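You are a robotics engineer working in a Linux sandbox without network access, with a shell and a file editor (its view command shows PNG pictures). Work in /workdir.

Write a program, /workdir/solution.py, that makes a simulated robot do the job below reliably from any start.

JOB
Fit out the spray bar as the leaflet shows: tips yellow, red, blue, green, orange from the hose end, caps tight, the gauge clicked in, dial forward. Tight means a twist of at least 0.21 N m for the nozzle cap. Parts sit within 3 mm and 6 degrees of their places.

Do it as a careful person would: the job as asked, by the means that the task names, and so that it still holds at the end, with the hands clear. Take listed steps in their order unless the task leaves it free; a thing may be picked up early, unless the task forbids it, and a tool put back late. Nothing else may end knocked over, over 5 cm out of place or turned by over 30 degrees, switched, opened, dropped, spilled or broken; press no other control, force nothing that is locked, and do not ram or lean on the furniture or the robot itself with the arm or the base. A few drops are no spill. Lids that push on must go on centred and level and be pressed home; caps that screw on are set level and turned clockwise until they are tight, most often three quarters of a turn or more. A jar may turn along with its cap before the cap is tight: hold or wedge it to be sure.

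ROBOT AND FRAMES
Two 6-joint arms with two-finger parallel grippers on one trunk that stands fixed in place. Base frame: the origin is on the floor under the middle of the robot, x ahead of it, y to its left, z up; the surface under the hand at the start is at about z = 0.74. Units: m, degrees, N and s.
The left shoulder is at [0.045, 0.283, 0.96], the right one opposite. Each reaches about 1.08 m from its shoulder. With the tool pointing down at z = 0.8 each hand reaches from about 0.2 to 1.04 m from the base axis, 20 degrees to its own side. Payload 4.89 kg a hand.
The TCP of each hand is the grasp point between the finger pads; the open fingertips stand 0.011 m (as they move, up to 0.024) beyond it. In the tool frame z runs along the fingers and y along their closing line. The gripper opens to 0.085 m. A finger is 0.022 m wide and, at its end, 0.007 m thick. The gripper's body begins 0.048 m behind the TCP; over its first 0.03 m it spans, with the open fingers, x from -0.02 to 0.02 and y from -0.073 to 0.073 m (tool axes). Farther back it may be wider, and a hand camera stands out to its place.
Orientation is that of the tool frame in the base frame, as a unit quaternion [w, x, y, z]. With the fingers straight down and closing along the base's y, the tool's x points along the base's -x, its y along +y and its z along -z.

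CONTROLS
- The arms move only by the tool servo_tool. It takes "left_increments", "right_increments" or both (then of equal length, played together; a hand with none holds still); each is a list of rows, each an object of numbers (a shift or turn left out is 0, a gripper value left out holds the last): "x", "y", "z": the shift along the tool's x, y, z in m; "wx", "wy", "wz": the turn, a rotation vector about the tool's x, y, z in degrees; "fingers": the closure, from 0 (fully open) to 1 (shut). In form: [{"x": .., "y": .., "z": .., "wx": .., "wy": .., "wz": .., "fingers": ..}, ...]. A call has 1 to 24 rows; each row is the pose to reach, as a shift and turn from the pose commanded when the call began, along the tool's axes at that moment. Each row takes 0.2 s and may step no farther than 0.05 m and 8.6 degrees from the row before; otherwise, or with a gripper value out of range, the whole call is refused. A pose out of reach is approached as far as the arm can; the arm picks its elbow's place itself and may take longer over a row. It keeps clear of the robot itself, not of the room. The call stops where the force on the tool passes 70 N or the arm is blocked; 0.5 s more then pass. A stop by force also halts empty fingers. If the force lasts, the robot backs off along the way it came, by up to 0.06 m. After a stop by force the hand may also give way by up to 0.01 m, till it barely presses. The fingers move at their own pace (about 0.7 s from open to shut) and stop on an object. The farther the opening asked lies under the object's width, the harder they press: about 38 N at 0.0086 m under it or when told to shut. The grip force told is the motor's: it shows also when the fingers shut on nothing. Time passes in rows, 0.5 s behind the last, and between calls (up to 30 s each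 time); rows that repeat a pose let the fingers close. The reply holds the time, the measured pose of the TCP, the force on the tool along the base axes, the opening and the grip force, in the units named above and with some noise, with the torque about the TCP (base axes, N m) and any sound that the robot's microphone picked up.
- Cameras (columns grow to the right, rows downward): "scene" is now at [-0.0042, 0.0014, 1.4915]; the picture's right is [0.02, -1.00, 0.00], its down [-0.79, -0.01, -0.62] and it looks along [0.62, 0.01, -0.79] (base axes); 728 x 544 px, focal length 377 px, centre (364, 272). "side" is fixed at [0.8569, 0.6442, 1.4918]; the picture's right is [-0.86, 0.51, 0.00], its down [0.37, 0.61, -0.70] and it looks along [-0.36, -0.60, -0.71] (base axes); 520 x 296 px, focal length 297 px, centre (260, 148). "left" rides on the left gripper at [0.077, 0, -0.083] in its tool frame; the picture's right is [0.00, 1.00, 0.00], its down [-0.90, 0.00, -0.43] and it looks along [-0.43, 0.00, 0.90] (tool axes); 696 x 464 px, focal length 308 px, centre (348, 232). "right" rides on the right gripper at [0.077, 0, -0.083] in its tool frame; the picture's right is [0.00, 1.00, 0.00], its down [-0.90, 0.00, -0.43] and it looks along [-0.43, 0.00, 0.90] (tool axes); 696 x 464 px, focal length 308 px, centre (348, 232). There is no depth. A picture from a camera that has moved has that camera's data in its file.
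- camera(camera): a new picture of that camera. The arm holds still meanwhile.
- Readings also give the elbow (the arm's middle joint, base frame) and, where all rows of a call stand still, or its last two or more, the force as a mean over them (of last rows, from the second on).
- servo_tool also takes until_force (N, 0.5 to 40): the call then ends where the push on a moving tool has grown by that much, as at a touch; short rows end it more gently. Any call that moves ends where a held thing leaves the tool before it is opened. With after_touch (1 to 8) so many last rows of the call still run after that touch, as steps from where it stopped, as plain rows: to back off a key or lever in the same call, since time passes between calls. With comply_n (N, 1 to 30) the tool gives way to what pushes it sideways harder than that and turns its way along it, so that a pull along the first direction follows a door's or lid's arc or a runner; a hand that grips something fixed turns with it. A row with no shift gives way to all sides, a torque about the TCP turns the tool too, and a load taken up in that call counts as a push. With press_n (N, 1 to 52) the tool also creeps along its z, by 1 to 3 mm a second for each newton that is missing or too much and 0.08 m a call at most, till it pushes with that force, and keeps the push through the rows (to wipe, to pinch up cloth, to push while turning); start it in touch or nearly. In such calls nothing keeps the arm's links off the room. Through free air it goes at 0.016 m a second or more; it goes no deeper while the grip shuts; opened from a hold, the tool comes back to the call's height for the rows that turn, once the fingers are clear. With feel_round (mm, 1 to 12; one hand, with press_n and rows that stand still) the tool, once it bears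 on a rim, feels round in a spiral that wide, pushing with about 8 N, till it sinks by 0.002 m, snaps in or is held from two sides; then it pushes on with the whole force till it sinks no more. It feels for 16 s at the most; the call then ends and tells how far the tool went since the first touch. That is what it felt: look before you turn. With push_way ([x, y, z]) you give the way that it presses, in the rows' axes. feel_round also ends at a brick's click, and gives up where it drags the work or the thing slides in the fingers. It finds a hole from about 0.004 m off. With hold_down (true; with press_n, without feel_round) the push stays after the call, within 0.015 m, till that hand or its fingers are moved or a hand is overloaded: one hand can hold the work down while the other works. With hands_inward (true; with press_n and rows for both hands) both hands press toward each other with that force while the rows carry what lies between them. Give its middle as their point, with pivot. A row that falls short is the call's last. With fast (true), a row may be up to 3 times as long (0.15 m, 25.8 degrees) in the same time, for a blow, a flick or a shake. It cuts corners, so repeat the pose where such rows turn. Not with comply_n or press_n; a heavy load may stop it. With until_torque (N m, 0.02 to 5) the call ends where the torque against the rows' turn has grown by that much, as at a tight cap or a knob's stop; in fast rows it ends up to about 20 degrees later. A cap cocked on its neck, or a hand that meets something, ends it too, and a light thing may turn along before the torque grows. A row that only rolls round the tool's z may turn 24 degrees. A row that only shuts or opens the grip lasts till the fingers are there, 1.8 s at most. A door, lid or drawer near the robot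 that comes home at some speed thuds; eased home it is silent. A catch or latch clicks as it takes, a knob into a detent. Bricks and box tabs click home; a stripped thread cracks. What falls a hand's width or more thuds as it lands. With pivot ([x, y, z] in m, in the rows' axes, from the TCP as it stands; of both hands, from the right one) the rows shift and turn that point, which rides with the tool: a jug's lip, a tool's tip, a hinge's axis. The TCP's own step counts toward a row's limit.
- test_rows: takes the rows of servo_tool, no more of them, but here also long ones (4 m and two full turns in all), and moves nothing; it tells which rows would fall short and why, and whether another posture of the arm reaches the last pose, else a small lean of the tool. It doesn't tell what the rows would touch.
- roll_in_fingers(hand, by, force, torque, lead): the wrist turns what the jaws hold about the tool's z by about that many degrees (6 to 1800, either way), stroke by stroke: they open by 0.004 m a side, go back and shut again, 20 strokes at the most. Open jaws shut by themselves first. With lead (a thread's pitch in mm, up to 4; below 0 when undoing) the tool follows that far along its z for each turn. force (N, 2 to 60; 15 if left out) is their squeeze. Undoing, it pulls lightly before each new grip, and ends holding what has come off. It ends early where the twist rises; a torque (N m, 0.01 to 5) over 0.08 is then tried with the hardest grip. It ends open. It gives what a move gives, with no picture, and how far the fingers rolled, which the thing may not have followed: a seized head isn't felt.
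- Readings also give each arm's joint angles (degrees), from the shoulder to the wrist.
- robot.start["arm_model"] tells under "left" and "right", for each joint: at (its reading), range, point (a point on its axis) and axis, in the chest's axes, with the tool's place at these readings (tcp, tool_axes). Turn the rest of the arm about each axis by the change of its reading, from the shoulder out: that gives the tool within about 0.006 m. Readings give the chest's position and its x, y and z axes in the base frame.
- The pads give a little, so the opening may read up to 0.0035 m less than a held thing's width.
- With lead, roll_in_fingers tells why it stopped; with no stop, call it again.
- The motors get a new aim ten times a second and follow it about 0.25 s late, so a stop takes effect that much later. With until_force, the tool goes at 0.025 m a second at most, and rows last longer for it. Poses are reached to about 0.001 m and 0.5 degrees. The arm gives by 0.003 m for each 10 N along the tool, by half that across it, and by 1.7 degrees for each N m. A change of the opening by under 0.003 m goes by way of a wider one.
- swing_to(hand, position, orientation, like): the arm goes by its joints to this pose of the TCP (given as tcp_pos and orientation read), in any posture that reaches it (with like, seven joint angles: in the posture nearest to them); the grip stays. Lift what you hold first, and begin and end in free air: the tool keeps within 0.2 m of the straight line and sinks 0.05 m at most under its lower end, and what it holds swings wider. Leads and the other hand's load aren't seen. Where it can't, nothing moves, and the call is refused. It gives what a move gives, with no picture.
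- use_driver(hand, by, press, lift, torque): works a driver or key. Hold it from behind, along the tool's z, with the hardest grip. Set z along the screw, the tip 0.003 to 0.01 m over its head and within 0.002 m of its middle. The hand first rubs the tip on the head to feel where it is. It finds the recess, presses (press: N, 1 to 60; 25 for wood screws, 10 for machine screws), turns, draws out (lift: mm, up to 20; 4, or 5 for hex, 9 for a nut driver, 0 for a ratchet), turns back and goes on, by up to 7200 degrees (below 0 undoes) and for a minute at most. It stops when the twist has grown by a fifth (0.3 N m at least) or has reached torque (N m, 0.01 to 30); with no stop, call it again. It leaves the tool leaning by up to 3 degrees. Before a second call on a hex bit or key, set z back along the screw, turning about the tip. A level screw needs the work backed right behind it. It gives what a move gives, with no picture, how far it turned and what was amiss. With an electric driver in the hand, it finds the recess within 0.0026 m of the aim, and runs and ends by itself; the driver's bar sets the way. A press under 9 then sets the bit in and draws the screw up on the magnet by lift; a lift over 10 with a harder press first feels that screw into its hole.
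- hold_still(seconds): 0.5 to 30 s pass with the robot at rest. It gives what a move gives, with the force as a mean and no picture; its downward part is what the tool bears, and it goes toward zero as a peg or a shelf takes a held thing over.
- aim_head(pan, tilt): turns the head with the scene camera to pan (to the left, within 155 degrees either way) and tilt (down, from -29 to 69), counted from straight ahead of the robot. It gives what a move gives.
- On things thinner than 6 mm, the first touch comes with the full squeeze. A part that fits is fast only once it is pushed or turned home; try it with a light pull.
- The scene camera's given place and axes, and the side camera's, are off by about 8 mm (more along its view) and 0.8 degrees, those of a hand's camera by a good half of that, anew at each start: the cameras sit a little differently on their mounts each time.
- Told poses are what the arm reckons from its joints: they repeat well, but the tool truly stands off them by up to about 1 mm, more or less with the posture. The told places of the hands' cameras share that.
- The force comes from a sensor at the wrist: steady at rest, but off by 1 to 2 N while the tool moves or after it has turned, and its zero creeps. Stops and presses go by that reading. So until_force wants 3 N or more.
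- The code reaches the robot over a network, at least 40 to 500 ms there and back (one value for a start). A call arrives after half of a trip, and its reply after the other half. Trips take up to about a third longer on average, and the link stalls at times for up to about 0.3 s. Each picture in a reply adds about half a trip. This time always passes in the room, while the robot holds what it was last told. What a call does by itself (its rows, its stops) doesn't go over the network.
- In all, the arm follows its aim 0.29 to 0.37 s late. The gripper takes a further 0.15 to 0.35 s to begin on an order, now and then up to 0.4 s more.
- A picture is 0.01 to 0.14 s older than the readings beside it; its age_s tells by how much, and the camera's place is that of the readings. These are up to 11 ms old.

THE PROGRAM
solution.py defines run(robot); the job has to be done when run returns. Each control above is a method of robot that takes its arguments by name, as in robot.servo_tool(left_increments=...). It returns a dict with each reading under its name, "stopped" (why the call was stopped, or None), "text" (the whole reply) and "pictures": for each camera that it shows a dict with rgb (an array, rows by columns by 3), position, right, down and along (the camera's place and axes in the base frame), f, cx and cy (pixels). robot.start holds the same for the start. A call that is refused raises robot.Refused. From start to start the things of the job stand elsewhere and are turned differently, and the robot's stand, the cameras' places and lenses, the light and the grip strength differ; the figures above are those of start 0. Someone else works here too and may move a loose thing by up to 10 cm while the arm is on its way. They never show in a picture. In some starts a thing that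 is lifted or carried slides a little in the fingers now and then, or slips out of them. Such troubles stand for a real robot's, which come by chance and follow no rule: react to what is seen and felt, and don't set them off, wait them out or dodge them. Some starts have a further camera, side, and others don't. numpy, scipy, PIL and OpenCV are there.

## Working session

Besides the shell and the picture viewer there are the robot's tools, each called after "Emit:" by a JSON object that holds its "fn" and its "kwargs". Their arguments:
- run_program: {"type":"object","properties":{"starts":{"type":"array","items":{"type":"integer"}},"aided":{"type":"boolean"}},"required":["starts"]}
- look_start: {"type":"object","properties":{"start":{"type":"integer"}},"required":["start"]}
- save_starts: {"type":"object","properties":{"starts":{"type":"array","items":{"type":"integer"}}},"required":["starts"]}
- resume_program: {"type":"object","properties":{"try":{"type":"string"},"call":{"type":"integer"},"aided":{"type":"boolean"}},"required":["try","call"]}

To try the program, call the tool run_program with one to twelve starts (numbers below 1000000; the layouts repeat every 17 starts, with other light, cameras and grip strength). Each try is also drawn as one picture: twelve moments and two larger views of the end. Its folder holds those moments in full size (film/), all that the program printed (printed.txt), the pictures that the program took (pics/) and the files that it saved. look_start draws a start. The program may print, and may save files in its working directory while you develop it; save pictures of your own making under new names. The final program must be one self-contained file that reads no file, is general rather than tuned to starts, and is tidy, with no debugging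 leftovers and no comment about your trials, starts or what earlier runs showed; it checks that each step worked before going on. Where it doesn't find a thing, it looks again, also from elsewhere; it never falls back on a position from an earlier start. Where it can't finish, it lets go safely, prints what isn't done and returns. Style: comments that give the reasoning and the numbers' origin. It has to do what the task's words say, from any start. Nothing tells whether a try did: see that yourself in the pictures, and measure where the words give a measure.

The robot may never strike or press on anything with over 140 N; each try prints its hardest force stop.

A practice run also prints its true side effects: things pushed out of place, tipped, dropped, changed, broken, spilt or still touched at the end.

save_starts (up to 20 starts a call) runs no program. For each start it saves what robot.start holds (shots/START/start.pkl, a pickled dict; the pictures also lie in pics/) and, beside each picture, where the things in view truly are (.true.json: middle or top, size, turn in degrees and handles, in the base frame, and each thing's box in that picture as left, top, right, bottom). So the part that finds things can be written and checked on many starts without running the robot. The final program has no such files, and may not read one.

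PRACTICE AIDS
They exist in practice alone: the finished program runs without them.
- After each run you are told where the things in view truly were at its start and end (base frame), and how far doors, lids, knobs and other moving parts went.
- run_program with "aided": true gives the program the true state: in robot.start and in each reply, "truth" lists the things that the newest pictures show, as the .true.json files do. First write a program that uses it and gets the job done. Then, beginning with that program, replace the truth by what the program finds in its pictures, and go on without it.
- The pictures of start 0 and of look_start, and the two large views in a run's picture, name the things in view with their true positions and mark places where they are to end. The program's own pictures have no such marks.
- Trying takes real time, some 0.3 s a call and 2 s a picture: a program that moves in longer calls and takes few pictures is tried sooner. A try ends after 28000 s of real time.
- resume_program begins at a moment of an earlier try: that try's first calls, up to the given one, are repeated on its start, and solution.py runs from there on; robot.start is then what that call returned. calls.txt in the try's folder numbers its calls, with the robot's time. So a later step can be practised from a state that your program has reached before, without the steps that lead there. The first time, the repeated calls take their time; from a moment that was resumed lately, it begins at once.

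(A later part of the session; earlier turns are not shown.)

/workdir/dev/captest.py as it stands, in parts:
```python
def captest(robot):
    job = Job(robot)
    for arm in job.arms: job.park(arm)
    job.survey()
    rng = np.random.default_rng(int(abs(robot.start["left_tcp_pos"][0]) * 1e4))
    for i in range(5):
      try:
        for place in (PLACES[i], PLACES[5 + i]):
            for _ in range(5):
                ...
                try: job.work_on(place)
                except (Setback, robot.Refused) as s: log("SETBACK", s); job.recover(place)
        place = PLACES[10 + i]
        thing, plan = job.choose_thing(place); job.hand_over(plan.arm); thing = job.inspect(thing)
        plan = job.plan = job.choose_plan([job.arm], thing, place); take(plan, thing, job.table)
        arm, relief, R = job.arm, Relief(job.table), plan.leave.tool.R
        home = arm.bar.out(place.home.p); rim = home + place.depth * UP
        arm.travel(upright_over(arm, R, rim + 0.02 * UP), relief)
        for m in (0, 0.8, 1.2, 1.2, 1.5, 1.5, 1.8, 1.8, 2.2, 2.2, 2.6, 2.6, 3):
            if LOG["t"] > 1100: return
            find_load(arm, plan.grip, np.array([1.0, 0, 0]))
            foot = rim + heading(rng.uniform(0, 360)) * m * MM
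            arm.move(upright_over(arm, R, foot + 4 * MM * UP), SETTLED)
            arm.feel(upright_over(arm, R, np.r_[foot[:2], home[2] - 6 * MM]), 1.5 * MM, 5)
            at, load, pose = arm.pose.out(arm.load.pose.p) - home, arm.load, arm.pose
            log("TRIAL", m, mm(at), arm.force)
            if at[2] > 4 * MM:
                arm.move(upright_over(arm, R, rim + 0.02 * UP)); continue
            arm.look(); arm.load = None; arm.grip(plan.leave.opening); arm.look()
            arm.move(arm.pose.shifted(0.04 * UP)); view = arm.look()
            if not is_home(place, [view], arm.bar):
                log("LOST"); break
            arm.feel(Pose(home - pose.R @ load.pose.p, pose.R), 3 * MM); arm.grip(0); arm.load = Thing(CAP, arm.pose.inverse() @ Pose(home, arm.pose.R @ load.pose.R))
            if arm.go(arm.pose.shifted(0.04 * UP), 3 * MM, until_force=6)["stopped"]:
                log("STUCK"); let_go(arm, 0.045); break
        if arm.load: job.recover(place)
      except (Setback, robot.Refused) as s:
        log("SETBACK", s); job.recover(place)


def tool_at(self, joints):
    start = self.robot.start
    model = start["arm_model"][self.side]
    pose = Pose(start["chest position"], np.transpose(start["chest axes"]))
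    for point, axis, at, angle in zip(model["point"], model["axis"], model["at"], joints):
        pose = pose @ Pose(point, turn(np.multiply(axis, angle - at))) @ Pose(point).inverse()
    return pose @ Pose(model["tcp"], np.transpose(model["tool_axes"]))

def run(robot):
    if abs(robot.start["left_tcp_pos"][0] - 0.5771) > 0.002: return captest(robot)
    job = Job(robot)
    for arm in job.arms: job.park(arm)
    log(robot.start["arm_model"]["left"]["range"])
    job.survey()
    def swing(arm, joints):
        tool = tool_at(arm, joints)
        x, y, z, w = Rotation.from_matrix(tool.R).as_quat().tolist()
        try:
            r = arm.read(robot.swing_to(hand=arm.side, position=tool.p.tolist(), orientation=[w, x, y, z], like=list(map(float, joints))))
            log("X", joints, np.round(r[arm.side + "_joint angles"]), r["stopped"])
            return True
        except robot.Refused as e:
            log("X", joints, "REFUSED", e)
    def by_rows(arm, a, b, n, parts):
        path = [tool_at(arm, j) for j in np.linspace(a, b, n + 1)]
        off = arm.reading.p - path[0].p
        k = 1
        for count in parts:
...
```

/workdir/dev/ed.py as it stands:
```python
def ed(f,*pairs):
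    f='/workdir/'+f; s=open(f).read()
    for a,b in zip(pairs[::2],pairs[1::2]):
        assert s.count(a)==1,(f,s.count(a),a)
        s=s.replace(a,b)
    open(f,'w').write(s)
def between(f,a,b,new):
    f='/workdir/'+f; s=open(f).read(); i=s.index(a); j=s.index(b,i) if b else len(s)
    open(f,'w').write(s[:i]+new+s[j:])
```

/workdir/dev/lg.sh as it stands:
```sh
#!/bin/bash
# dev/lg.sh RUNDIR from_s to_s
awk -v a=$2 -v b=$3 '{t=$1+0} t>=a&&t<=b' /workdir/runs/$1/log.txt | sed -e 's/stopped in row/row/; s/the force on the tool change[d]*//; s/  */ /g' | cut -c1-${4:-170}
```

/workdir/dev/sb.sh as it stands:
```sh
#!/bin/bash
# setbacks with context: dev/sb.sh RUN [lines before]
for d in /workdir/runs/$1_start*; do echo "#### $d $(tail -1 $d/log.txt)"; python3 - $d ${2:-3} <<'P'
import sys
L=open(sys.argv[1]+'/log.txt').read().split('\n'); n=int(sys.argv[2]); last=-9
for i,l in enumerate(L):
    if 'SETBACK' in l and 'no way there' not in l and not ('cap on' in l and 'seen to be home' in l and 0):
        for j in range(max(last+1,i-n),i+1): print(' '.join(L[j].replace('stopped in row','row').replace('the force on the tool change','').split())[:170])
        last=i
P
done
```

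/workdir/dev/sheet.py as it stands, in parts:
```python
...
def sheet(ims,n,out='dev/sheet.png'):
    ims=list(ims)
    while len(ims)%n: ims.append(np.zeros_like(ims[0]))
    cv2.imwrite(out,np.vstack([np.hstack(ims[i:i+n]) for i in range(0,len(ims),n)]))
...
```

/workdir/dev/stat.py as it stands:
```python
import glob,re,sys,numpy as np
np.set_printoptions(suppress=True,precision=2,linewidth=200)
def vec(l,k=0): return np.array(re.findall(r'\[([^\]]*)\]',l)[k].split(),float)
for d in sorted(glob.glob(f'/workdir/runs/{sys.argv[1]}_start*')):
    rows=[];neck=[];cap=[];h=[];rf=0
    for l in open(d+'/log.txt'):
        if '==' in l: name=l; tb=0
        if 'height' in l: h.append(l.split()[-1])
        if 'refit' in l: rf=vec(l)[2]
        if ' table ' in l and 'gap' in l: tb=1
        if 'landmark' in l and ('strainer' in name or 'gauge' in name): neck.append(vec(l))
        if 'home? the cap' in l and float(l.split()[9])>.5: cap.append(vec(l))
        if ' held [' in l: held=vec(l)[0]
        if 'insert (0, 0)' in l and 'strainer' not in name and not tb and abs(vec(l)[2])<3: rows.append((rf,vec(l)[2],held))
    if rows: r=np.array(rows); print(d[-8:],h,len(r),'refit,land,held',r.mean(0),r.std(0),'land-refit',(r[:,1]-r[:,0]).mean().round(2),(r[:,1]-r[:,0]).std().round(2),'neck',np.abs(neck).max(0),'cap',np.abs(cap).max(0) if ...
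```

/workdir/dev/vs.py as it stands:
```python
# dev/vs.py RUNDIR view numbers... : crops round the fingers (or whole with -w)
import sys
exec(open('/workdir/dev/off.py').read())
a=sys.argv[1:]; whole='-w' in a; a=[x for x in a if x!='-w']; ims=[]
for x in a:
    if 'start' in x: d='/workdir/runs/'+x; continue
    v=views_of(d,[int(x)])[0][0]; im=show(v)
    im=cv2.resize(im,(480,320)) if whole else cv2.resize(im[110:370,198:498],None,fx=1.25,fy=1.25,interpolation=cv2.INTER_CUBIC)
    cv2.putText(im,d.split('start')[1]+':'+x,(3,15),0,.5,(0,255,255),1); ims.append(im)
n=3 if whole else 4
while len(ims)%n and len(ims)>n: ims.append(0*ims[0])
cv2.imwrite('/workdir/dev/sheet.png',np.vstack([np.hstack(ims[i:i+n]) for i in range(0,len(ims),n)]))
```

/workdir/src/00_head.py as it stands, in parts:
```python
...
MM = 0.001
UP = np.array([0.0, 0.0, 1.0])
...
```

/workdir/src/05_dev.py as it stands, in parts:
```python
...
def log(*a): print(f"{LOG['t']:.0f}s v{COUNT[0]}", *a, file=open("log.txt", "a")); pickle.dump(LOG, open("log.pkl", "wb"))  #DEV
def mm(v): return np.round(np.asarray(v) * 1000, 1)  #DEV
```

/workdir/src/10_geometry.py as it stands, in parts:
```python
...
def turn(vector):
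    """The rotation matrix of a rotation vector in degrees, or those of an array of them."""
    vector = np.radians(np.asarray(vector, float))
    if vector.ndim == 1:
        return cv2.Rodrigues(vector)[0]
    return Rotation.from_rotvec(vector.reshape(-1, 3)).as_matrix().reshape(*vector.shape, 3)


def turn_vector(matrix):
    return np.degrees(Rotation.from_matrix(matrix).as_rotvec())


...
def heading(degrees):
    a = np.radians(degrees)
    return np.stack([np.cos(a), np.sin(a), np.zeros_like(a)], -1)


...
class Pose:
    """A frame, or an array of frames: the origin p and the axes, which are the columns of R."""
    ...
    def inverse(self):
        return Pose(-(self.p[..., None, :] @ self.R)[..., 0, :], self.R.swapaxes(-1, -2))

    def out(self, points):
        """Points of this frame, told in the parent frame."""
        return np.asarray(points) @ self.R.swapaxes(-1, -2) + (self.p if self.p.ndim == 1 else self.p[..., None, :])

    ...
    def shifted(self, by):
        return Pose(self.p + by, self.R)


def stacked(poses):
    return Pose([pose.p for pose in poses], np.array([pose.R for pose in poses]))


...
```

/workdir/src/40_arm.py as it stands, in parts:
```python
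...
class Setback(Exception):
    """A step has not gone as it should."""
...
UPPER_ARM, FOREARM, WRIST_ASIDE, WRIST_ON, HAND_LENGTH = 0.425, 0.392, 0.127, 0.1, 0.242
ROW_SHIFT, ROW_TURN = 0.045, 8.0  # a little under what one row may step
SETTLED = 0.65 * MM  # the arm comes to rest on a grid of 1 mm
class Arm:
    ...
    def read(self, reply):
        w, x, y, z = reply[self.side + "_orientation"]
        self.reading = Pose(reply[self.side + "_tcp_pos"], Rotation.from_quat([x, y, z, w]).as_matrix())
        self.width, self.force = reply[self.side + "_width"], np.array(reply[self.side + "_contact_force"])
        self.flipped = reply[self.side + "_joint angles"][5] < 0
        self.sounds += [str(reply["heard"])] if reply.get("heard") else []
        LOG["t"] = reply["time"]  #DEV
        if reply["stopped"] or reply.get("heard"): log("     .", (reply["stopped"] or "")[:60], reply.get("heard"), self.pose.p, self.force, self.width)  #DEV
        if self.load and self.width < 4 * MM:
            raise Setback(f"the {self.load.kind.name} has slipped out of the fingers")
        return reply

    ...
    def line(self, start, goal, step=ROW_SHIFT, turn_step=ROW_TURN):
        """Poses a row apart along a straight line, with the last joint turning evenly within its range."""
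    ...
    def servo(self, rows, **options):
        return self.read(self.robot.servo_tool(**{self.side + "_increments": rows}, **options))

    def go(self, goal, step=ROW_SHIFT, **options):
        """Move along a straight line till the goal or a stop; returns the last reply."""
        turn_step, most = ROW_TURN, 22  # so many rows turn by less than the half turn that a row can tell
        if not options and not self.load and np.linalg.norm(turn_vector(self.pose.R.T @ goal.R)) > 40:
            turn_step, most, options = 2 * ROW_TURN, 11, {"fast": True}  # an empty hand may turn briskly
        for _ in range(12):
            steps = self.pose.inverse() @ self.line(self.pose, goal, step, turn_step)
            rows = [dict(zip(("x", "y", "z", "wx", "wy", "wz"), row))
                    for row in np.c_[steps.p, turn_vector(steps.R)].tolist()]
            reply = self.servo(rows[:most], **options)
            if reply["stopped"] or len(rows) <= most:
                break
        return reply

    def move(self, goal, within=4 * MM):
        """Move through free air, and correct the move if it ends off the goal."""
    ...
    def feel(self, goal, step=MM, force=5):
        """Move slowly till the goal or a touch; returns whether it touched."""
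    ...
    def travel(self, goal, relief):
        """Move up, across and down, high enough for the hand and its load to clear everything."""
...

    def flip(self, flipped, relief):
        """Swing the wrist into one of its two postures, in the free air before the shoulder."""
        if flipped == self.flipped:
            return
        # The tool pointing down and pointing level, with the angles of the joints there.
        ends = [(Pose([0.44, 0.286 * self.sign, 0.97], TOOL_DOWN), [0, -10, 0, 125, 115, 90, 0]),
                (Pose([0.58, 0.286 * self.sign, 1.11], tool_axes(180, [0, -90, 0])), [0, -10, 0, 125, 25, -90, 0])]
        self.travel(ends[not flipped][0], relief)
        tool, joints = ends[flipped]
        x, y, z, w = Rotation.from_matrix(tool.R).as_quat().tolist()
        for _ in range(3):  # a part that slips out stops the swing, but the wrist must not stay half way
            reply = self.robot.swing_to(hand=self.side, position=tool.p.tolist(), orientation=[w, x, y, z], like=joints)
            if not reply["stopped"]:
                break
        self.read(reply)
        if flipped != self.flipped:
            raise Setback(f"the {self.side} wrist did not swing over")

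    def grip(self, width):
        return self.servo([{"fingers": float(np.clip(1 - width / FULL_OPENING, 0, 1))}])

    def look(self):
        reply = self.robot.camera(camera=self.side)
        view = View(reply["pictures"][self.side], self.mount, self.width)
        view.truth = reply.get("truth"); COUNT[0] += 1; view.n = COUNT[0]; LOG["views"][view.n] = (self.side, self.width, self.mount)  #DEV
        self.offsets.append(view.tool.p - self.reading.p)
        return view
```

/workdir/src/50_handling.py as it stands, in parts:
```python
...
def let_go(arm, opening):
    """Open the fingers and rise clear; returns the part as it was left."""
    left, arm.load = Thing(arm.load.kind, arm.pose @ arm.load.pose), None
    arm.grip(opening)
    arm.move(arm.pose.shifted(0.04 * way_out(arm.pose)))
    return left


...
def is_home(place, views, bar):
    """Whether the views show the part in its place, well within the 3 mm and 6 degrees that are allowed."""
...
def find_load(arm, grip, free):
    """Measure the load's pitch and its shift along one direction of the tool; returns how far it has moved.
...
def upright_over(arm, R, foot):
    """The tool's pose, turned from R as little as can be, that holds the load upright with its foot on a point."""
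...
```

```bash
cd /workdir; head -1 runs/023_start0/log.txt; grep " X " runs/023_start0/log.txt | sed 's/  */ /g'; for d in runs/023_start[59]; do echo "## $d"; grep "TRIAL\|LOST\|STUCK\|SETBACK\|home? the cap\|FLIP" $d/log.txt | sed 's/  */ /g; s/home? the cap on neck//' | cut -c1-110 | awk '/TRIAL/{printf "\n"} {printf "%s | ", $0}'; echo; done
```

```text
5s v0 [[-170.0, 170.0], [-95.0, 112.0], [0.0, 0.0], [2.0, 164.0], [-66.0, 273.0], [-170.0, 170.0], [-175.0, 175.0]]
93s v28 X shut, empty
95s v28 X [0, -10, 0, 125, 115, 90, 0] [ 0. -10. 0. 125. 115. 90. 0.] None
100s v28 X [0, -10, 0, 125, 25, -90, 0] [ 0. -10. 0. 125. 25. -90. 0.] None
104s v28 X [0, -10, 0, 125, 115, 90, 0] [ -0. -10. 0. 125. 115. 90. -0.] None
148s v33 X holding
148s v33 X [0, -10, 0, 125, 25, -90, 0] REFUSED it found no way there; nothing moved
148s v33 X [0, -10, 0, 125, 115, -20, 0] REFUSED it found no way there; nothing moved
151s v33 X [0, -10, 0, 125, 115, 5, 0] [ -0. -10. 0. 124. 112. 5. -2.] None
154s v33 X [0, -10, 0, 125, 115, 90, 0] [ -0. -10. 0. 125. 115. 90. -0.] None
156s v33 X [0, -10, 0, 125, 205, 90, 0] [ -0. -10. 0. 125. 205. 90. 0.] None
159s v33 X [0, -10, 0, 125, 115, 90, 0] [ -0. -10. 0. 125. 115. 90. -0.] None
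161s v33 X [0, -10, 0, 125, -50, -90, 180] [ -0. -43. 0. 149. 122. 90. -0.] None
162s v33 X [0, -10, 0, 125, 115, 90, 0] [ -0. -10. 0. 125. 115. 90. -0.] None
162s v33 X [0, -10, 0, 125, 25, -90, 170] REFUSED it found no way there; nothing moved
166s v33 X rows [ 0. -10. 0. 125. 85. 30. 0.] None [0.3 0.3 0.5]
168s v33 X rows [ -0. -10. 0. 125. 56. -30. 0.] None [-0.1 0.4 -0.7]
172s v33 X rows [ 0. -10. 0. 125. 25. -90. -0.] None [-1.6 -0.1 0.7]
174s v33 X rows [ 0. -10. 0. 125. 55. -30. 0.] None [0.2 0.4 0.1]
178s v33 X rows [ 0. -10. 0. 125. 85. 30. -0.] None [ 0.7 -0.3 -0.6]
180s v33 X rows [ 0. -10. 0. 125. 115. 90. 0.] None [ 0.3 -0.1 0.2]
182s v33 X [0, -10, 0, 125, 115, 90, 0] [ 0. -10. 0. 125. 115. 90. 0.] None
184s v33 X [0, -10, 0, 125, 70, 30, 0] [ -0. -10. 0. 125. 70. 30. -0.] None
186s v33 X rows [ -0. -10. 0. 125. 70. -30. -0.] None [ 0.6 1.1 -0. ]
189s v33 X [0, -10, 0, 125, 25, -90, 0] [ -0. -10. 0. 125. 25. -90. 0.] None
191s v33 X [0, -10, 0, 125, 70, -30, 0] [ 0. -10. 0. 125. 70. -30. 0.] None
194s v33 X rows [ -0. -10. 0. 125. 70. 30. -0.] None [-0.8 -0. 0.7]
196s v33 X [0, -10, 0, 125, 115, 90, 0] [ -0. -10. 0. 125. 115. 90. -0.] None
## runs/023_start5

251s v54 TRIAL 0 [-0.1 -0.2 0.3] [ 0.5 -0.1 0.4] | 254s v57  1 0.41 0.7 [ 0.1 -0.4 0.5] 0 | 261s v57 STUCK | 390s v82 SETBACK the cap is no longer where it was seen | 529s v107 SETBACK the cap is no longer where it was seen | 
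695s v133 TRIAL 0 [ 0.1 -0.6 0.1] [-0.3 0.1 0.8] | 698s v136  4 0.43 0.77 [0.1 0. 0.1] 0 | 705s v136 STUCK | 
886s v162 TRIAL 0 [ 0.1 -0.4 0.4] [ 0.1 -0.1 0.4] | 888s v165  5 0.36 0.61 [-0.5 -1.1 1.1] 0 | 895s v165 STUCK | 
## runs/023_start9

233s v54 TRIAL 0 [-0.1 0. 0.2] [-0.4 -0.8 0.8] | 236s v57  1 0.4 0.7 [-0.1 -0.1 -0.3] 0 | 243s v57 STUCK | 
396s v83 TRIAL 0 [-0.2 0.2 0.2] [-0.2 -0.1 0.7] | 399s v86  2 0.42 0.64 [ 0.2 -1.2 1.1] 0 | 406s v86 STUCK | 
558s v112 TRIAL 0 [ 0.2 -0.2 -0.1] [-0.8 -0.1 -0.2] | 562s v115  3 0.44 0.67 [-0.5 -0.4 0.5] 0 | 568s v115 STUCK | 
725s v141 TRIAL 0 [ 0.3 -0.2 0. ] [-0.9 0.2 0.1] | 728s v144  4 0.47 0.82 [-0. 0.1 0.2] 0 | 736s v144 STUCK | 
889s v170 TRIAL 0 [ 0.2 -0.1 -0. ] [ 0.2 -0.1 0.1] | 891s v173  5 0.4 0.64 [ 1. -0.8 1.1] 0 | 898s v173 STUCK | 
```

```bash
cd /workdir
cat > /tmp/e.py <<'E'
exec(open('/workdir/dev/ed.py').read())
between('src/40_arm.py','    def flip','    def grip','''    def tool_at(self, joints):
        """The tool's pose at given angles of the joints, from the robot's own model of the arm."""
        start = self.robot.start
        model = start["arm_model"][self.side]
        pose = Pose(start["chest position"], np.transpose(start["chest axes"]))
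        for point, axis, at, angle in zip(model["point"], model["axis"], model["at"], joints):
            pose = pose @ Pose(point, turn(np.multiply(axis, angle - at))) @ Pose(point).inverse()
        return pose @ Pose(model["tcp"], np.transpose(model["tool_axes"]))

    def flip(self, flipped, relief):
        """Bring the wrist into one of its two postures, by turning two of its joints evenly before the shoulder."""
        if flipped == self.flipped:
            return
        joints = np.linspace(POINTING_DOWN, POINTING_LEVEL, 34)[::1 if flipped else -1]
        path = stacked([self.tool_at(angles) for angles in joints])
        self.travel(path[0], relief)
        load, self.load = self.load, None  # a part that slips out is missed only when the wrist is over
        for _ in range(6):
            done = np.abs(joints[:, 5] - self.joints[5]).argmin() + 1
            if done < len(joints):
                self.follow(path[done:done + 11])
        self.load = load
        log("   flip", self.joints)  #DEV
        if flipped != self.flipped:
            raise Setback(f"the {self.side} wrist did not swing over")

''')
ed('src/40_arm.py','''ROW_SHIFT, ROW_TURN =''','''POINTING_DOWN, POINTING_LEVEL = [0, -10, 0, 125, 115, 90, 0], [0, -10, 0, 125, 25, -90, 0]  # angles of the joints
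ROW_SHIFT, ROW_TURN =''',
'''        self.flipped = reply[self.side + "_joint angles"][5] < 0
''','''        self.joints = reply[self.side + "_joint angles"]
        self.flipped = self.joints[5] < 0
''',
'''    def go(self''','''    def follow(self, poses, **options):
        steps = self.pose.inverse() @ poses
        return self.servo([dict(zip(("x", "y", "z", "wx", "wy", "wz"), row))
                           for row in np.c_[steps.p, turn_vector(steps.R)].tolist()], **options)

    def go(self''',
'''            steps = self.pose.inverse() @ self.line(self.pose, goal, step, turn_step)
            rows = [dict(zip(("x", "y", "z", "wx", "wy", "wz"), row))
                    for row in np.c_[steps.p, turn_vector(steps.R)].tolist()]
            reply = self.servo(rows[:most], **options)
            if reply["stopped"] or len(rows) <= most:
''','''            poses = self.line(self.pose, goal, step, turn_step)
            reply = self.follow(poses[:most], **options)
            if reply["stopped"] or len(poses.p) <= most:
''')
s=open('/workdir/dev/captest.py').read()
s=s[:s.index('def tool_at')].replace('def captest','def run')
i=s.index('        for m in (0, 0.8'); j=s.index('        if arm.load: job.recover')
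s=s[:i]+'''        for m in (3.2, 2.8, 2.5, 2.3, 2.1, 1.9, 1.7, 1.5, 1.3, 1.1, 0.9, 0.6, 0):
            if LOG["t"] > 1500: return
            find_load(arm, plan.grip, np.array([1.0, 0, 0]))
            foot = rim + heading(rng.uniform(0, 360)) * m * MM
            arm.move(upright_over(arm, R, foot + 4 * MM * UP), SETTLED)
            arm.feel(upright_over(arm, R, np.r_[foot[:2], home[2] - 6 * MM]), 1.5 * MM, 5)
            at, load, pose = arm.pose.out(arm.load.pose.p) - home, arm.load, arm.pose
            force = arm.force
            holds = arm.feel(pose.shifted(4 * MM * UP), 0.5 * MM, 3)
            log("TRIAL", mm(np.hypot(*at[:2])), mm(at), force, holds)
            if holds or (at[2] < 4 * MM and i >= 3):
                arm.feel(pose.shifted(-2 * MM * UP))
                arm.look(); let_go(arm, plan.leave.opening)
                if is_home(place, [arm.look()], arm.bar): job.table.filled.append(place)
                break
            arm.move(upright_over(arm, R, rim + 0.02 * UP))
            is_home(place.beneath, [arm.look()], arm.bar)
'''+s[j:]
open('/workdir/dev/captest.py','w').write(s)
E
python3 /tmp/e.py; ./build.sh dev/captest.py
```

```text
(no output)
```

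Emit:
{"fn": "run_program", "kwargs": {"starts": [0,7,3,11]}}

```text
start 0: the program crashed; ended at 286 s after 170 calls; force stops 0; side effects: spray tip is still touched; picture: runs/024_start0/film.png
truly, at the start (base frame, m): nozzle strainer middle [0.583, 0.309, 0.754], turned 94.0 degrees; yellow nozzle tip middle [0.573, -0.071, 0.748], turned -87.0 degrees; nozzle strainer middle [0.569, 0.246, 0.754], turned 96.0 degrees; red nozzle tip middle [0.443, -0.077, 0.751], turned -127.0 degrees; nozzle strainer middle [0.512, 0.391, 0.754], turned 52.0 degrees; blue nozzle tip middle [0.781, -0.034, 0.748], turned 124.0 degrees; nozzle strainer middle [0.423, 0.08, 0.754], turned -33.0 degrees; green nozzle tip middle [0.547, -0.317, 0.751], turned -73.0 degrees; nozzle strainer middle [0.724, -0.206, 0.754], turned 116.0 degrees; orange nozzle tip middle [0.676, -0.416, 0.751], turned 54.0 degrees; nozzle cap middle [0.506, 0.006, 0.749], turned -78.0 degrees; nozzle cap middle [0.712, 0.369, 0.749], turned 126.0 degrees; nozzle cap middle [0.747, 0.063, 0.749], turned 129.0 degrees; nozzle cap middle [0.457, -0.28, 0.749], turned 80.0 degrees; nozzle cap middle [0.744, -0.055, 0.749], turned -165.0 degrees; pressure gauge middle [0.615, -0.303, 0.776], turned 101.0 degrees
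truly, at the end (base frame, m): nozzle strainer middle [0.583, 0.309, 0.754], turned 94.0 degrees; yellow nozzle tip middle [0.564, 0.148, 0.88], turned 133.0 degrees; nozzle strainer middle [0.569, 0.246, 0.754], turned 96.0 degrees; nozzle strainer middle [0.615, 0.185, 0.81], turned 35.0 degrees; blue nozzle tip middle [0.781, -0.034, 0.748], turned 124.0 degrees; nozzle strainer middle [0.423, 0.08, 0.754], turned -33.0 degrees; nozzle strainer middle [0.724, -0.206, 0.754], turned 116.0 degrees; nozzle cap middle [0.506, 0.006, 0.749], turned -78.0 degrees; nozzle cap middle [0.712, 0.369, 0.749], turned 126.0 degrees; nozzle cap middle [0.747, 0.063, 0.749], turned 129.0 degrees; nozzle cap middle [0.457, -0.28, 0.749], turned 80.0 degrees; nozzle cap middle [0.744, -0.055, 0.749], turned -165.0 degrees; pressure gauge middle [0.615, -0.303, 0.776], turned 101.0 degrees; strainer holder middle [0.515, 0.145, 0.751], turned -90.0 degrees; tip holder middle [0.501, -0.138, 0.75], turned -94.0 degrees; leaflet middle [0.91, 0.12, 0.873], turned -91.0 degrees
Traceback (most recent call last):
  File "solution.py", line 1791, in run
    try: job.work_on(place)
         ~~~~~~~~~~~^^^^^^^
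  File "solution.py", line 1726, in work_on
    fit(plan, self.table)
    ~~~^^^^^^^^^^^^^^^^^^
  File "solution.py", line 1524, in fit
    table.filled.remove(place.beneath)
    ~~~~~~~~~~~~~~~~~~~^^^^^^^^^^^^^^^
ValueError: list.remove(x): x not in list

start 7: the program ran to its end; ended at 1243 s after 825 calls; force stops 0; side effects: none; picture: runs/024_start7/film.png
truly, at the start (base frame, m): nozzle strainer middle [0.492, -0.142, 0.754], turned -80.0 degrees; yellow nozzle tip middle [0.737, -0.139, 0.751], turned -65.0 degrees; nozzle strainer middle [0.754, 0.13, 0.754], turned 101.0 degrees; red nozzle tip middle [0.748, 0.001, 0.751], turned -65.0 degrees; nozzle strainer middle [0.666, 0.314, 0.754], turned -99.0 degrees; blue nozzle tip middle [0.737, 0.062, 0.751], turned -44.0 degrees; nozzle strainer middle [0.583, 0.235, 0.754], turned 174.0 degrees; green nozzle tip middle [0.469, -0.26, 0.751], turned 88.0 degrees; nozzle strainer middle [0.641, 0.031, 0.759], turned -97.0 degrees; orange nozzle tip middle [0.525, -0.347, 0.751], turned 75.0 degrees; nozzle cap middle [0.454, 0.309, 0.749], turned -89.0 degrees; nozzle cap middle [0.869, 0.247, 0.749], turned 35.0 degrees; nozzle cap middle [0.783, 0.262, 0.749], turned -172.0 degrees; nozzle cap middle [0.499, -0.273, 0.749], turned -94.0 degrees; nozzle cap middle [0.856, -0.345, 0.749], turned -153.0 degrees; pressure gauge middle [0.704, -0.272, 0.776], turned -133.0 degrees
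truly, at the end (base frame, m): nozzle strainer middle [0.665, -0.061, 0.81], turned -84.0 degrees; yellow nozzle tip middle [0.664, 0.135, 0.831], turned -51.0 degrees; nozzle strainer middle [0.665, 0.005, 0.81], turned 75.0 degrees; red nozzle tip middle [0.665, 0.071, 0.831], turned -60.0 degrees; nozzle strainer middle [0.664, 0.135, 0.81], turned -121.0 degrees; blue nozzle tip middle [0.665, 0.005, 0.831], turned -43.0 degrees; nozzle strainer middle [0.665, 0.071, 0.81], turned 161.0 degrees; green nozzle tip middle [0.665, -0.061, 0.831], turned 74.0 degrees; nozzle strainer middle [0.665, -0.126, 0.81], turned -75.0 degrees; orange nozzle tip middle [0.665, -0.125, 0.831], turned 103.0 degrees; nozzle cap middle [0.665, 0.135, 0.828], turned -103.0 degrees; nozzle cap middle [0.665, 0.005, 0.828], turned 25.0 degrees; nozzle cap middle [0.665, 0.07, 0.828], turned 161.0 degrees; nozzle cap middle [0.665, -0.06, 0.828], turned -99.0 degrees; nozzle cap middle [0.665, -0.125, 0.828], turned 140.0 degrees; pressure gauge middle [0.704, -0.272, 0.776], turned -133.0 degrees

start 3: the program ran to its end; ended at 1194 s after 771 calls; force stops 0; side effects: none; picture: runs/024_start3/film.png
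truly, at the start (base frame, m): nozzle strainer middle [0.672, 0.189, 0.754], turned 81.0 degrees; yellow nozzle tip middle [0.673, -0.076, 0.751], turned -32.0 degrees; nozzle strainer middle [0.833, 0.112, 0.754], turned 5.0 degrees; red nozzle tip middle [0.558, 0.077, 0.751], turned 121.0 degrees; nozzle strainer middle [0.758, 0.485, 0.754], turned -134.0 degrees; blue nozzle tip middle [0.555, -0.015, 0.751], turned 18.0 degrees; nozzle strainer middle [0.785, -0.139, 0.754], turned -84.0 degrees; green nozzle tip middle [0.684, 0.05, 0.756], turned 125.0 degrees; nozzle strainer middle [0.79, 0.002, 0.747], turned 79.0 degrees; orange nozzle tip middle [0.566, -0.175, 0.751], turned 124.0 degrees; nozzle cap middle [0.513, 0.123, 0.749], turned -93.0 degrees; nozzle cap middle [0.458, 0.204, 0.749], turned -100.0 degrees; nozzle cap middle [0.734, 0.366, 0.749], turned 97.0 degrees; nozzle cap middle [0.513, -0.226, 0.749], turned 2.0 degrees; nozzle cap middle [0.911, -0.212, 0.749], turned 106.0 degrees; pressure gauge middle [0.794, -0.316, 0.776], turned -19.0 degrees
truly, at the end (base frame, m): nozzle strainer middle [0.715, 0.17, 0.81], turned 41.0 degrees; yellow nozzle tip middle [0.715, 0.235, 0.831], turned -38.0 degrees; nozzle strainer middle [0.715, 0.106, 0.81], turned -1.0 degrees; red nozzle tip middle [0.715, 0.17, 0.831], turned 135.0 degrees; nozzle strainer middle [0.715, 0.236, 0.81], turned -164.0 degrees; blue nozzle tip middle [0.715, 0.105, 0.831], turned 34.0 degrees; nozzle strainer middle [0.715, -0.024, 0.81], turned -86.0 degrees; green nozzle tip middle [0.715, 0.04, 0.831], turned 129.0 degrees; nozzle strainer middle [0.715, 0.04, 0.81], turned 33.0 degrees; orange nozzle tip middle [0.715, -0.024, 0.831], turned 135.0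 degrees; nozzle cap middle [0.715, 0.105, 0.828], turned -79.0 degrees; nozzle cap middle [0.715, 0.17, 0.828], turned -99.0 degrees; nozzle cap middle [0.715, 0.235, 0.828], turned 77.0 degrees; nozzle cap middle [0.715, -0.025, 0.828], turned 0.0 degrees; nozzle cap middle [0.715, 0.04, 0.828], turned 150.0 degrees; pressure gauge middle [0.794, -0.316, 0.776], turned -19.0 degrees

start 11: the program crashed; ended at 396 s after 203 calls; force stops 0; side effects: spray tip is still touched; picture: runs/024_start11/film.png
truly, at the start (base frame, m): nozzle strainer middle [0.803, 0.176, 0.754], turned -116.0 degrees; yellow nozzle tip middle [0.599, 0.164, 0.751], turned -34.0 degrees; nozzle strainer middle [0.588, 0.504, 0.754], turned -176.0 degrees; red nozzle tip middle [0.467, -0.04, 0.751], turned 54.0 degrees; nozzle strainer middle [0.615, 0.304, 0.754], turned 92.0 degrees; blue nozzle tip middle [0.737, 0.243, 0.751], turned 48.0 degrees; nozzle strainer middle [0.747, 0.01, 0.754], turned 27.0 degrees; green nozzle tip middle [0.517, 0.318, 0.751], turned 133.0 degrees; nozzle strainer middle [0.685, 0.36, 0.754], turned -32.0 degrees; orange nozzle tip middle [0.588, -0.033, 0.763], turned 93.0 degrees; nozzle cap middle [0.695, 0.467, 0.749], turned -64.0 degrees; nozzle cap middle [0.816, 0.528, 0.749], turned -12.0 degrees; nozzle cap middle [0.793, 0.277, 0.749], turned 175.0 degrees; nozzle cap middle [0.638, -0.17, 0.749], turned 99.0 degrees; nozzle cap middle [0.542, -0.172, 0.749], turned -31.0 degrees; pressure gauge middle [0.547, -0.236, 0.776], turned 14.0 degrees
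truly, at the end (base frame, m): nozzle strainer middle [0.803, 0.176, 0.754], turned -116.0 degrees; yellow nozzle tip middle [0.603, 0.278, 0.88], turned 174.0 degrees; nozzle strainer middle [0.666, 0.285, 0.81], turned 165.0 degrees; red nozzle tip middle [0.467, -0.04, 0.751], turned 54.0 degrees; nozzle strainer middle [0.615, 0.304, 0.754], turned 92.0 degrees; blue nozzle tip middle [0.737, 0.243, 0.751], turned 48.0 degrees; nozzle strainer middle [0.747, 0.01, 0.754], turned 27.0 degrees; green nozzle tip middle [0.517, 0.318, 0.751], turned 133.0 degrees; nozzle strainer middle [0.685, 0.36, 0.754], turned -32.0 degrees; orange nozzle tip middle [0.588, -0.033, 0.763], turned 93.0 degrees; nozzle cap middle [0.695, 0.467, 0.749], turned -64.0 degrees; nozzle cap middle [0.816, 0.528, 0.749], turned -12.0 degrees; nozzle cap middle [0.793, 0.277, 0.749], turned 175.0 degrees; nozzle cap middle [0.638, -0.17, 0.749], turned 99.0 degrees; nozzle cap middle [0.542, -0.172, 0.749], turned -31.0 degrees; pressure gauge middle [0.547, -0.236, 0.776], turned 14.0 degrees
Traceback (most recent call last):
  File "solution.py", line 1791, in run
    try: job.work_on(place)
         ~~~~~~~~~~~^^^^^^^
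  File "solution.py", line 1726, in work_on
    fit(plan, self.table)
    ~~~^^^^^^^^^^^^^^^^^^
  File "solution.py", line 1524, in fit
    table.filled.remove(place.beneath)
    ~~~~~~~~~~~~~~~~~~~^^^^^^^^^^^^^^^
ValueError: list.remove(x): x not in list
```

```bash
cd /workdir; for d in runs/024_start*; do echo "## $d"; grep "TRIAL\|SETBACK\|home? the cap\|FLIP" $d/log.txt | sed 's/  */ /g; s/home? the cap on neck//; s/TRIAL/T/' | cut -c1-110 | awk '/ T /{printf "\n"} {printf "%s | ", $0}'; echo; done
```

```text
## runs/024_start0
163s v42 plan right c5.0 w12 o-4 d2.7 take c0.5 lean12 op28 leave c2.6 lean90 FLIP | 207s v45 SETBACK the strainer in neck 1 is not seen to be home | 244s v49 plan right c4.6 w12 o-4 d2.7 take c0.1 lean12 op28 leave c2.6 lean90 FLIP | 
## runs/024_start11
265s v47 plan right c4.8 w12 o-4 d2.7 take c0.3 lean12 op28 leave c2.6 lean90 FLIP | 306s v50 SETBACK the strainer in neck 1 is not seen to be home | 354s v54 plan left c4.6 w12 o-4 d2.7 take c0.2 lean12 op28 leave c2.6 lean90 FLIP | 
## runs/024_start3

246s v54 T 2.8 [-0.7 2.8 8.6] [-0.5 -0.3 0.3] False | 
255s v56 T 2.4 [-2.2 -1. 2.7] [ 0.4 -0.6 0. ] False | 
267s v58 T 2.7 [1.9 2. 2.4] [-0.9 -0.4 1. ] False | 
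276s v60 T 1.8 [-0.9 -1.5 9.1] [-0.5 -0.4 1.2] False | 
287s v62 T 1.3 [-0.7 -1.1 8.1] [-0.1 0.4 0.7] False | 
297s v64 T 2.3 [2.1 1. 2.3] [ 0.2 -0.5 0.7] False | 
306s v66 T 0.2 [ 0.2 -0.1 0. ] [ 0.9 -2.9 0.3] True | 311s v68  1 0.37 0.65 [-0.7 -0.7 1. ] 0 | 
463s v94 T 3.2 [-3.2 -0.1 9.3] [-0.1 -0.3 1.3] False | 
475s v96 T 2.1 [-1.5 -1.5 7.8] [-0.2 0.2 -0.4] False | 
483s v98 T 2.6 [1.7 2. 9.1] [ 0.1 -0.2 0.6] False | 
493s v100 T 1.9 [-1.4 1.3 1.8] [-0.2 0. 0.5] False | 
503s v102 T 1.7 [ 0.9 -1.4 7.7] [ 0.3 0.1 -0.8] False | 
512s v104 T 2.0 [-0.5 -2. 2. ] [0.1 0.5 0.5] False | 
523s v106 T 1.5 [0.7 1.3 7.7] [-0.4 -0.2 0.4] False | 
534s v108 T 1.7 [-0.4 -1.7 2. ] [ 0. -0.3 1.1] False | 
542s v110 T 0.8 [ 0.8 -0.2 -0. ] [0.5 0. 0.2] True | 549s v112  2 0.41 0.65 [-0.5 -0.8 1.1] 0 | 
698s v138 T 2.5 [-2.4 -0.7 2.6] [ 0. -0.1 -0.6] False | 
708s v140 T 2.5 [-2.5 0.1 1.4] [ 0.4 -0.5 0.7] False | 
717s v142 T 2.0 [-2. -0.2 1.5] [0.2 0.3 0.2] False | 
727s v144 T 2.4 [-0.1 2.4 2. ] [-0.4 -0.5 1.3] False | 
736s v146 T 2.3 [1.1 2. 1.8] [ 0.4 -0.3 0.8] False | 
744s v148 T 1.1 [ 1.1 -0.3 0.8] [ 0.7 -3.2 -0.2] True | 748s v150  3 0.41 0.73 [-0.1 -0.3 0.5] 0 | 767s v154 plan right c3.7 w18 o-4 d6.0 take c0.3 lean8 op28 leave c3.1 lean90 FLIP | 824s v160 SETBACK the strainer in neck 4 is not seen to be home | 
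975s v181 T 2.6 [-0.7 2.5 8.8] [-0.2 -0.3 1.5] False | 
985s v183 T 2.0 [ 1.5 -1.3 8.7] [-0.2 0.1 0.3] False | 
993s v185 T 2.5 [2.3 1. 9. ] [ 0.6 -0.2 0.6] False | 
1004s v187 T 2.4 [-2.1 -1.1 2.4] [ 0.2 -0.4 1.1] False | 1011s v189  4 0.47 0.77 [ 0. 0.4 -0.2] 0 | 
1148s v215 T 2.3 [0. 2.3 8.1] [ 0.4 -0.5 -0.7] False | 
1156s v217 T 2.7 [-1.2 -2.4 8.9] [-0.3 -0.1 -1.1] False | 
1167s v219 T 2.1 [ 2. -0.6 7.9] [ 0.3 -0.1 1. ] False | 
1176s v221 T 2.2 [ 1.6 -1.6 8.2] [-0.5 0.6 0.7] False | 
1185s v223 T 2.2 [0.4 2.1 1.9] [0.4 0.1 1. ] False | 1193s v225  5 0.41 0.61 [-0.1 -0.8 0.7] 0 | 
## runs/024_start7
133s v36 SETBACK the strainer does not sit in the fingers as it should | 
296s v62 T 3.0 [ 2.4 -1.8 8.9] [-0.4 0.3 1.2] False | 
306s v64 T 2.2 [-1.6 1.5 2.2] [-0.2 -1.1 0.9] False | 
317s v66 T 2.0 [-0.2 2. 2.1] [-0.5 0.5 0. ] False | 
327s v68 T 2.1 [-0.8 2. 1.8] [0.2 0.3 0.3] False | 
336s v70 T 1.8 [-1.6 0.8 1.9] [-0.5 0. 0.4] False | 
347s v72 T 1.9 [0.3 1.9 2. ] [-0.2 0.3 0. ] False | 
356s v74 T 1.9 [-0.5 1.9 2. ] [ 0.5 -0.5 0.3] False | 
367s v76 T 1.7 [-1. 1.4 2.1] [-0.4 -0.1 1.2] False | 
376s v78 T 0.2 [ 0.2 -0.1 -0. ] [-0.8 4.2 -0.4] True | 381s v80  1 0.36 0.55 [ 0.2 -1.4 1.2] 0 | 
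518s v106 T 2.3 [0.7 2.1 8.1] [-0.7 0.4 0.5] False | 
527s v108 T 3.1 [-2.4 1.9 1.5] [ 0.1 0. -0.6] False | 
537s v110 T 2.0 [-1.2 -1.6 2.2] [-0.2 -0.8 0.8] False | 
545s v112 T 1.9 [1.2 1.4 8. ] [-0.8 -0.5 -0.8] False | 
554s v114 T 2.0 [-2. 0.4 1.6] [1.1 0.2 0.2] False | 
563s v116 T 1.9 [1.2 1.4 7. ] [ 0.6 -0.2 0.3] False | 
573s v118 T 1.9 [1. 1.7 1.9] [-0.7 -0.6 -0.4] False | 
581s v120 T 1.4 [ 1.3 -0.4 -0.5] [-0.1 -2.6 0.2] True | 586s v122  2 0.41 0.44 [ 0. -1.3 1.1] 0 | 
719s v148 T 2.6 [-0.5 2.6 8.3] [-0.3 -1.1 0.4] False | 
728s v150 T 2.2 [-2.2 0.5 1.9] [0.6 0. 1. ] False | 
737s v152 T 2.2 [1.1 1.9 2.2] [0.4 0. 0.1] False | 
746s v154 T 2.2 [-1.8 -1.3 9.5] [-0.2 -0.1 0.8] False | 
756s v156 T 1.8 [ 1.8 -0.3 1.4] [-1.6 -0.4 -0.4] False | 
766s v158 T 1.8 [-1.3 1.2 2.1] [-0.5 -0.4 1.3] False | 
774s v160 T 1.9 [-0.7 -1.8 1.9] [-0.7 -0.8 -0.1] False | 
782s v162 T 0.3 [0.3 0. 0. ] [-0.5 -2.7 0.5] True | 787s v164  3 0.42 0.56 [-1. -0.6 1.1] 0 | 
977s v190 T 2.7 [ 2.7 -0.2 9.5] [ 0.2 -0.1 0.8] False | 
986s v192 T 2.1 [-1.9 0.8 2.1] [-0.5 0.2 1.9] False | 991s v194  4 0.43 0.77 [ 0.1 -0.4 0.4] 0 | 1044s v210 SETBACK no strainer was at hand, so the table was looked over again | 
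1210s v236 T 3.3 [2.5 2. 7.5] [ 1. -0.9 -1.1] False | 
1220s v238 T 2.4 [ 1.1 -2.2 9.4] [-0.5 -0.9 1. ] False | 
1228s v240 T 2.4 [-1.7 -1.7 9.3] [-0.2 -0.5 0.6] False | 
1238s v242 T 2.5 [ 1.8 -1.8 2.4] [0.3 0.1 0.4] False | 1243s v244  5 0.46 0.8 [-0. 0.1 0.1] 0 | 
```

```bash
cd /workdir && wc -l src/* && cat build.sh
```

```text
   27 src/00_head.py
    5 src/05_dev.py
  118 src/10_geometry.py
   49 src/12_hand.py
  126 src/15_kit.py
  120 src/20_view.py
  106 src/22_bar.py
  273 src/25_parts.py
  137 src/30_world.py
  195 src/40_arm.py
  150 src/45_plan.py
  214 src/50_handling.py
  234 src/60_job.py
 1754 total
#!/bin/bash
# ./build.sh            final build (lines marked #DEV are left out)
# ./build.sh tail.py    development build
cd /workdir; python3 - "$@" <<'P'
import sys,glob
s='\n\n\n'.join(open(f).read().strip('\n') for f in sorted(glob.glob('src/*.py'))+sys.argv[1:])+'\n'
if not sys.argv[1:]: s=''.join(l for l in s.splitlines(True) if '#DEV' not in l)
open('solution.py','w').write(s)
P
python3 -c "import solution"
```

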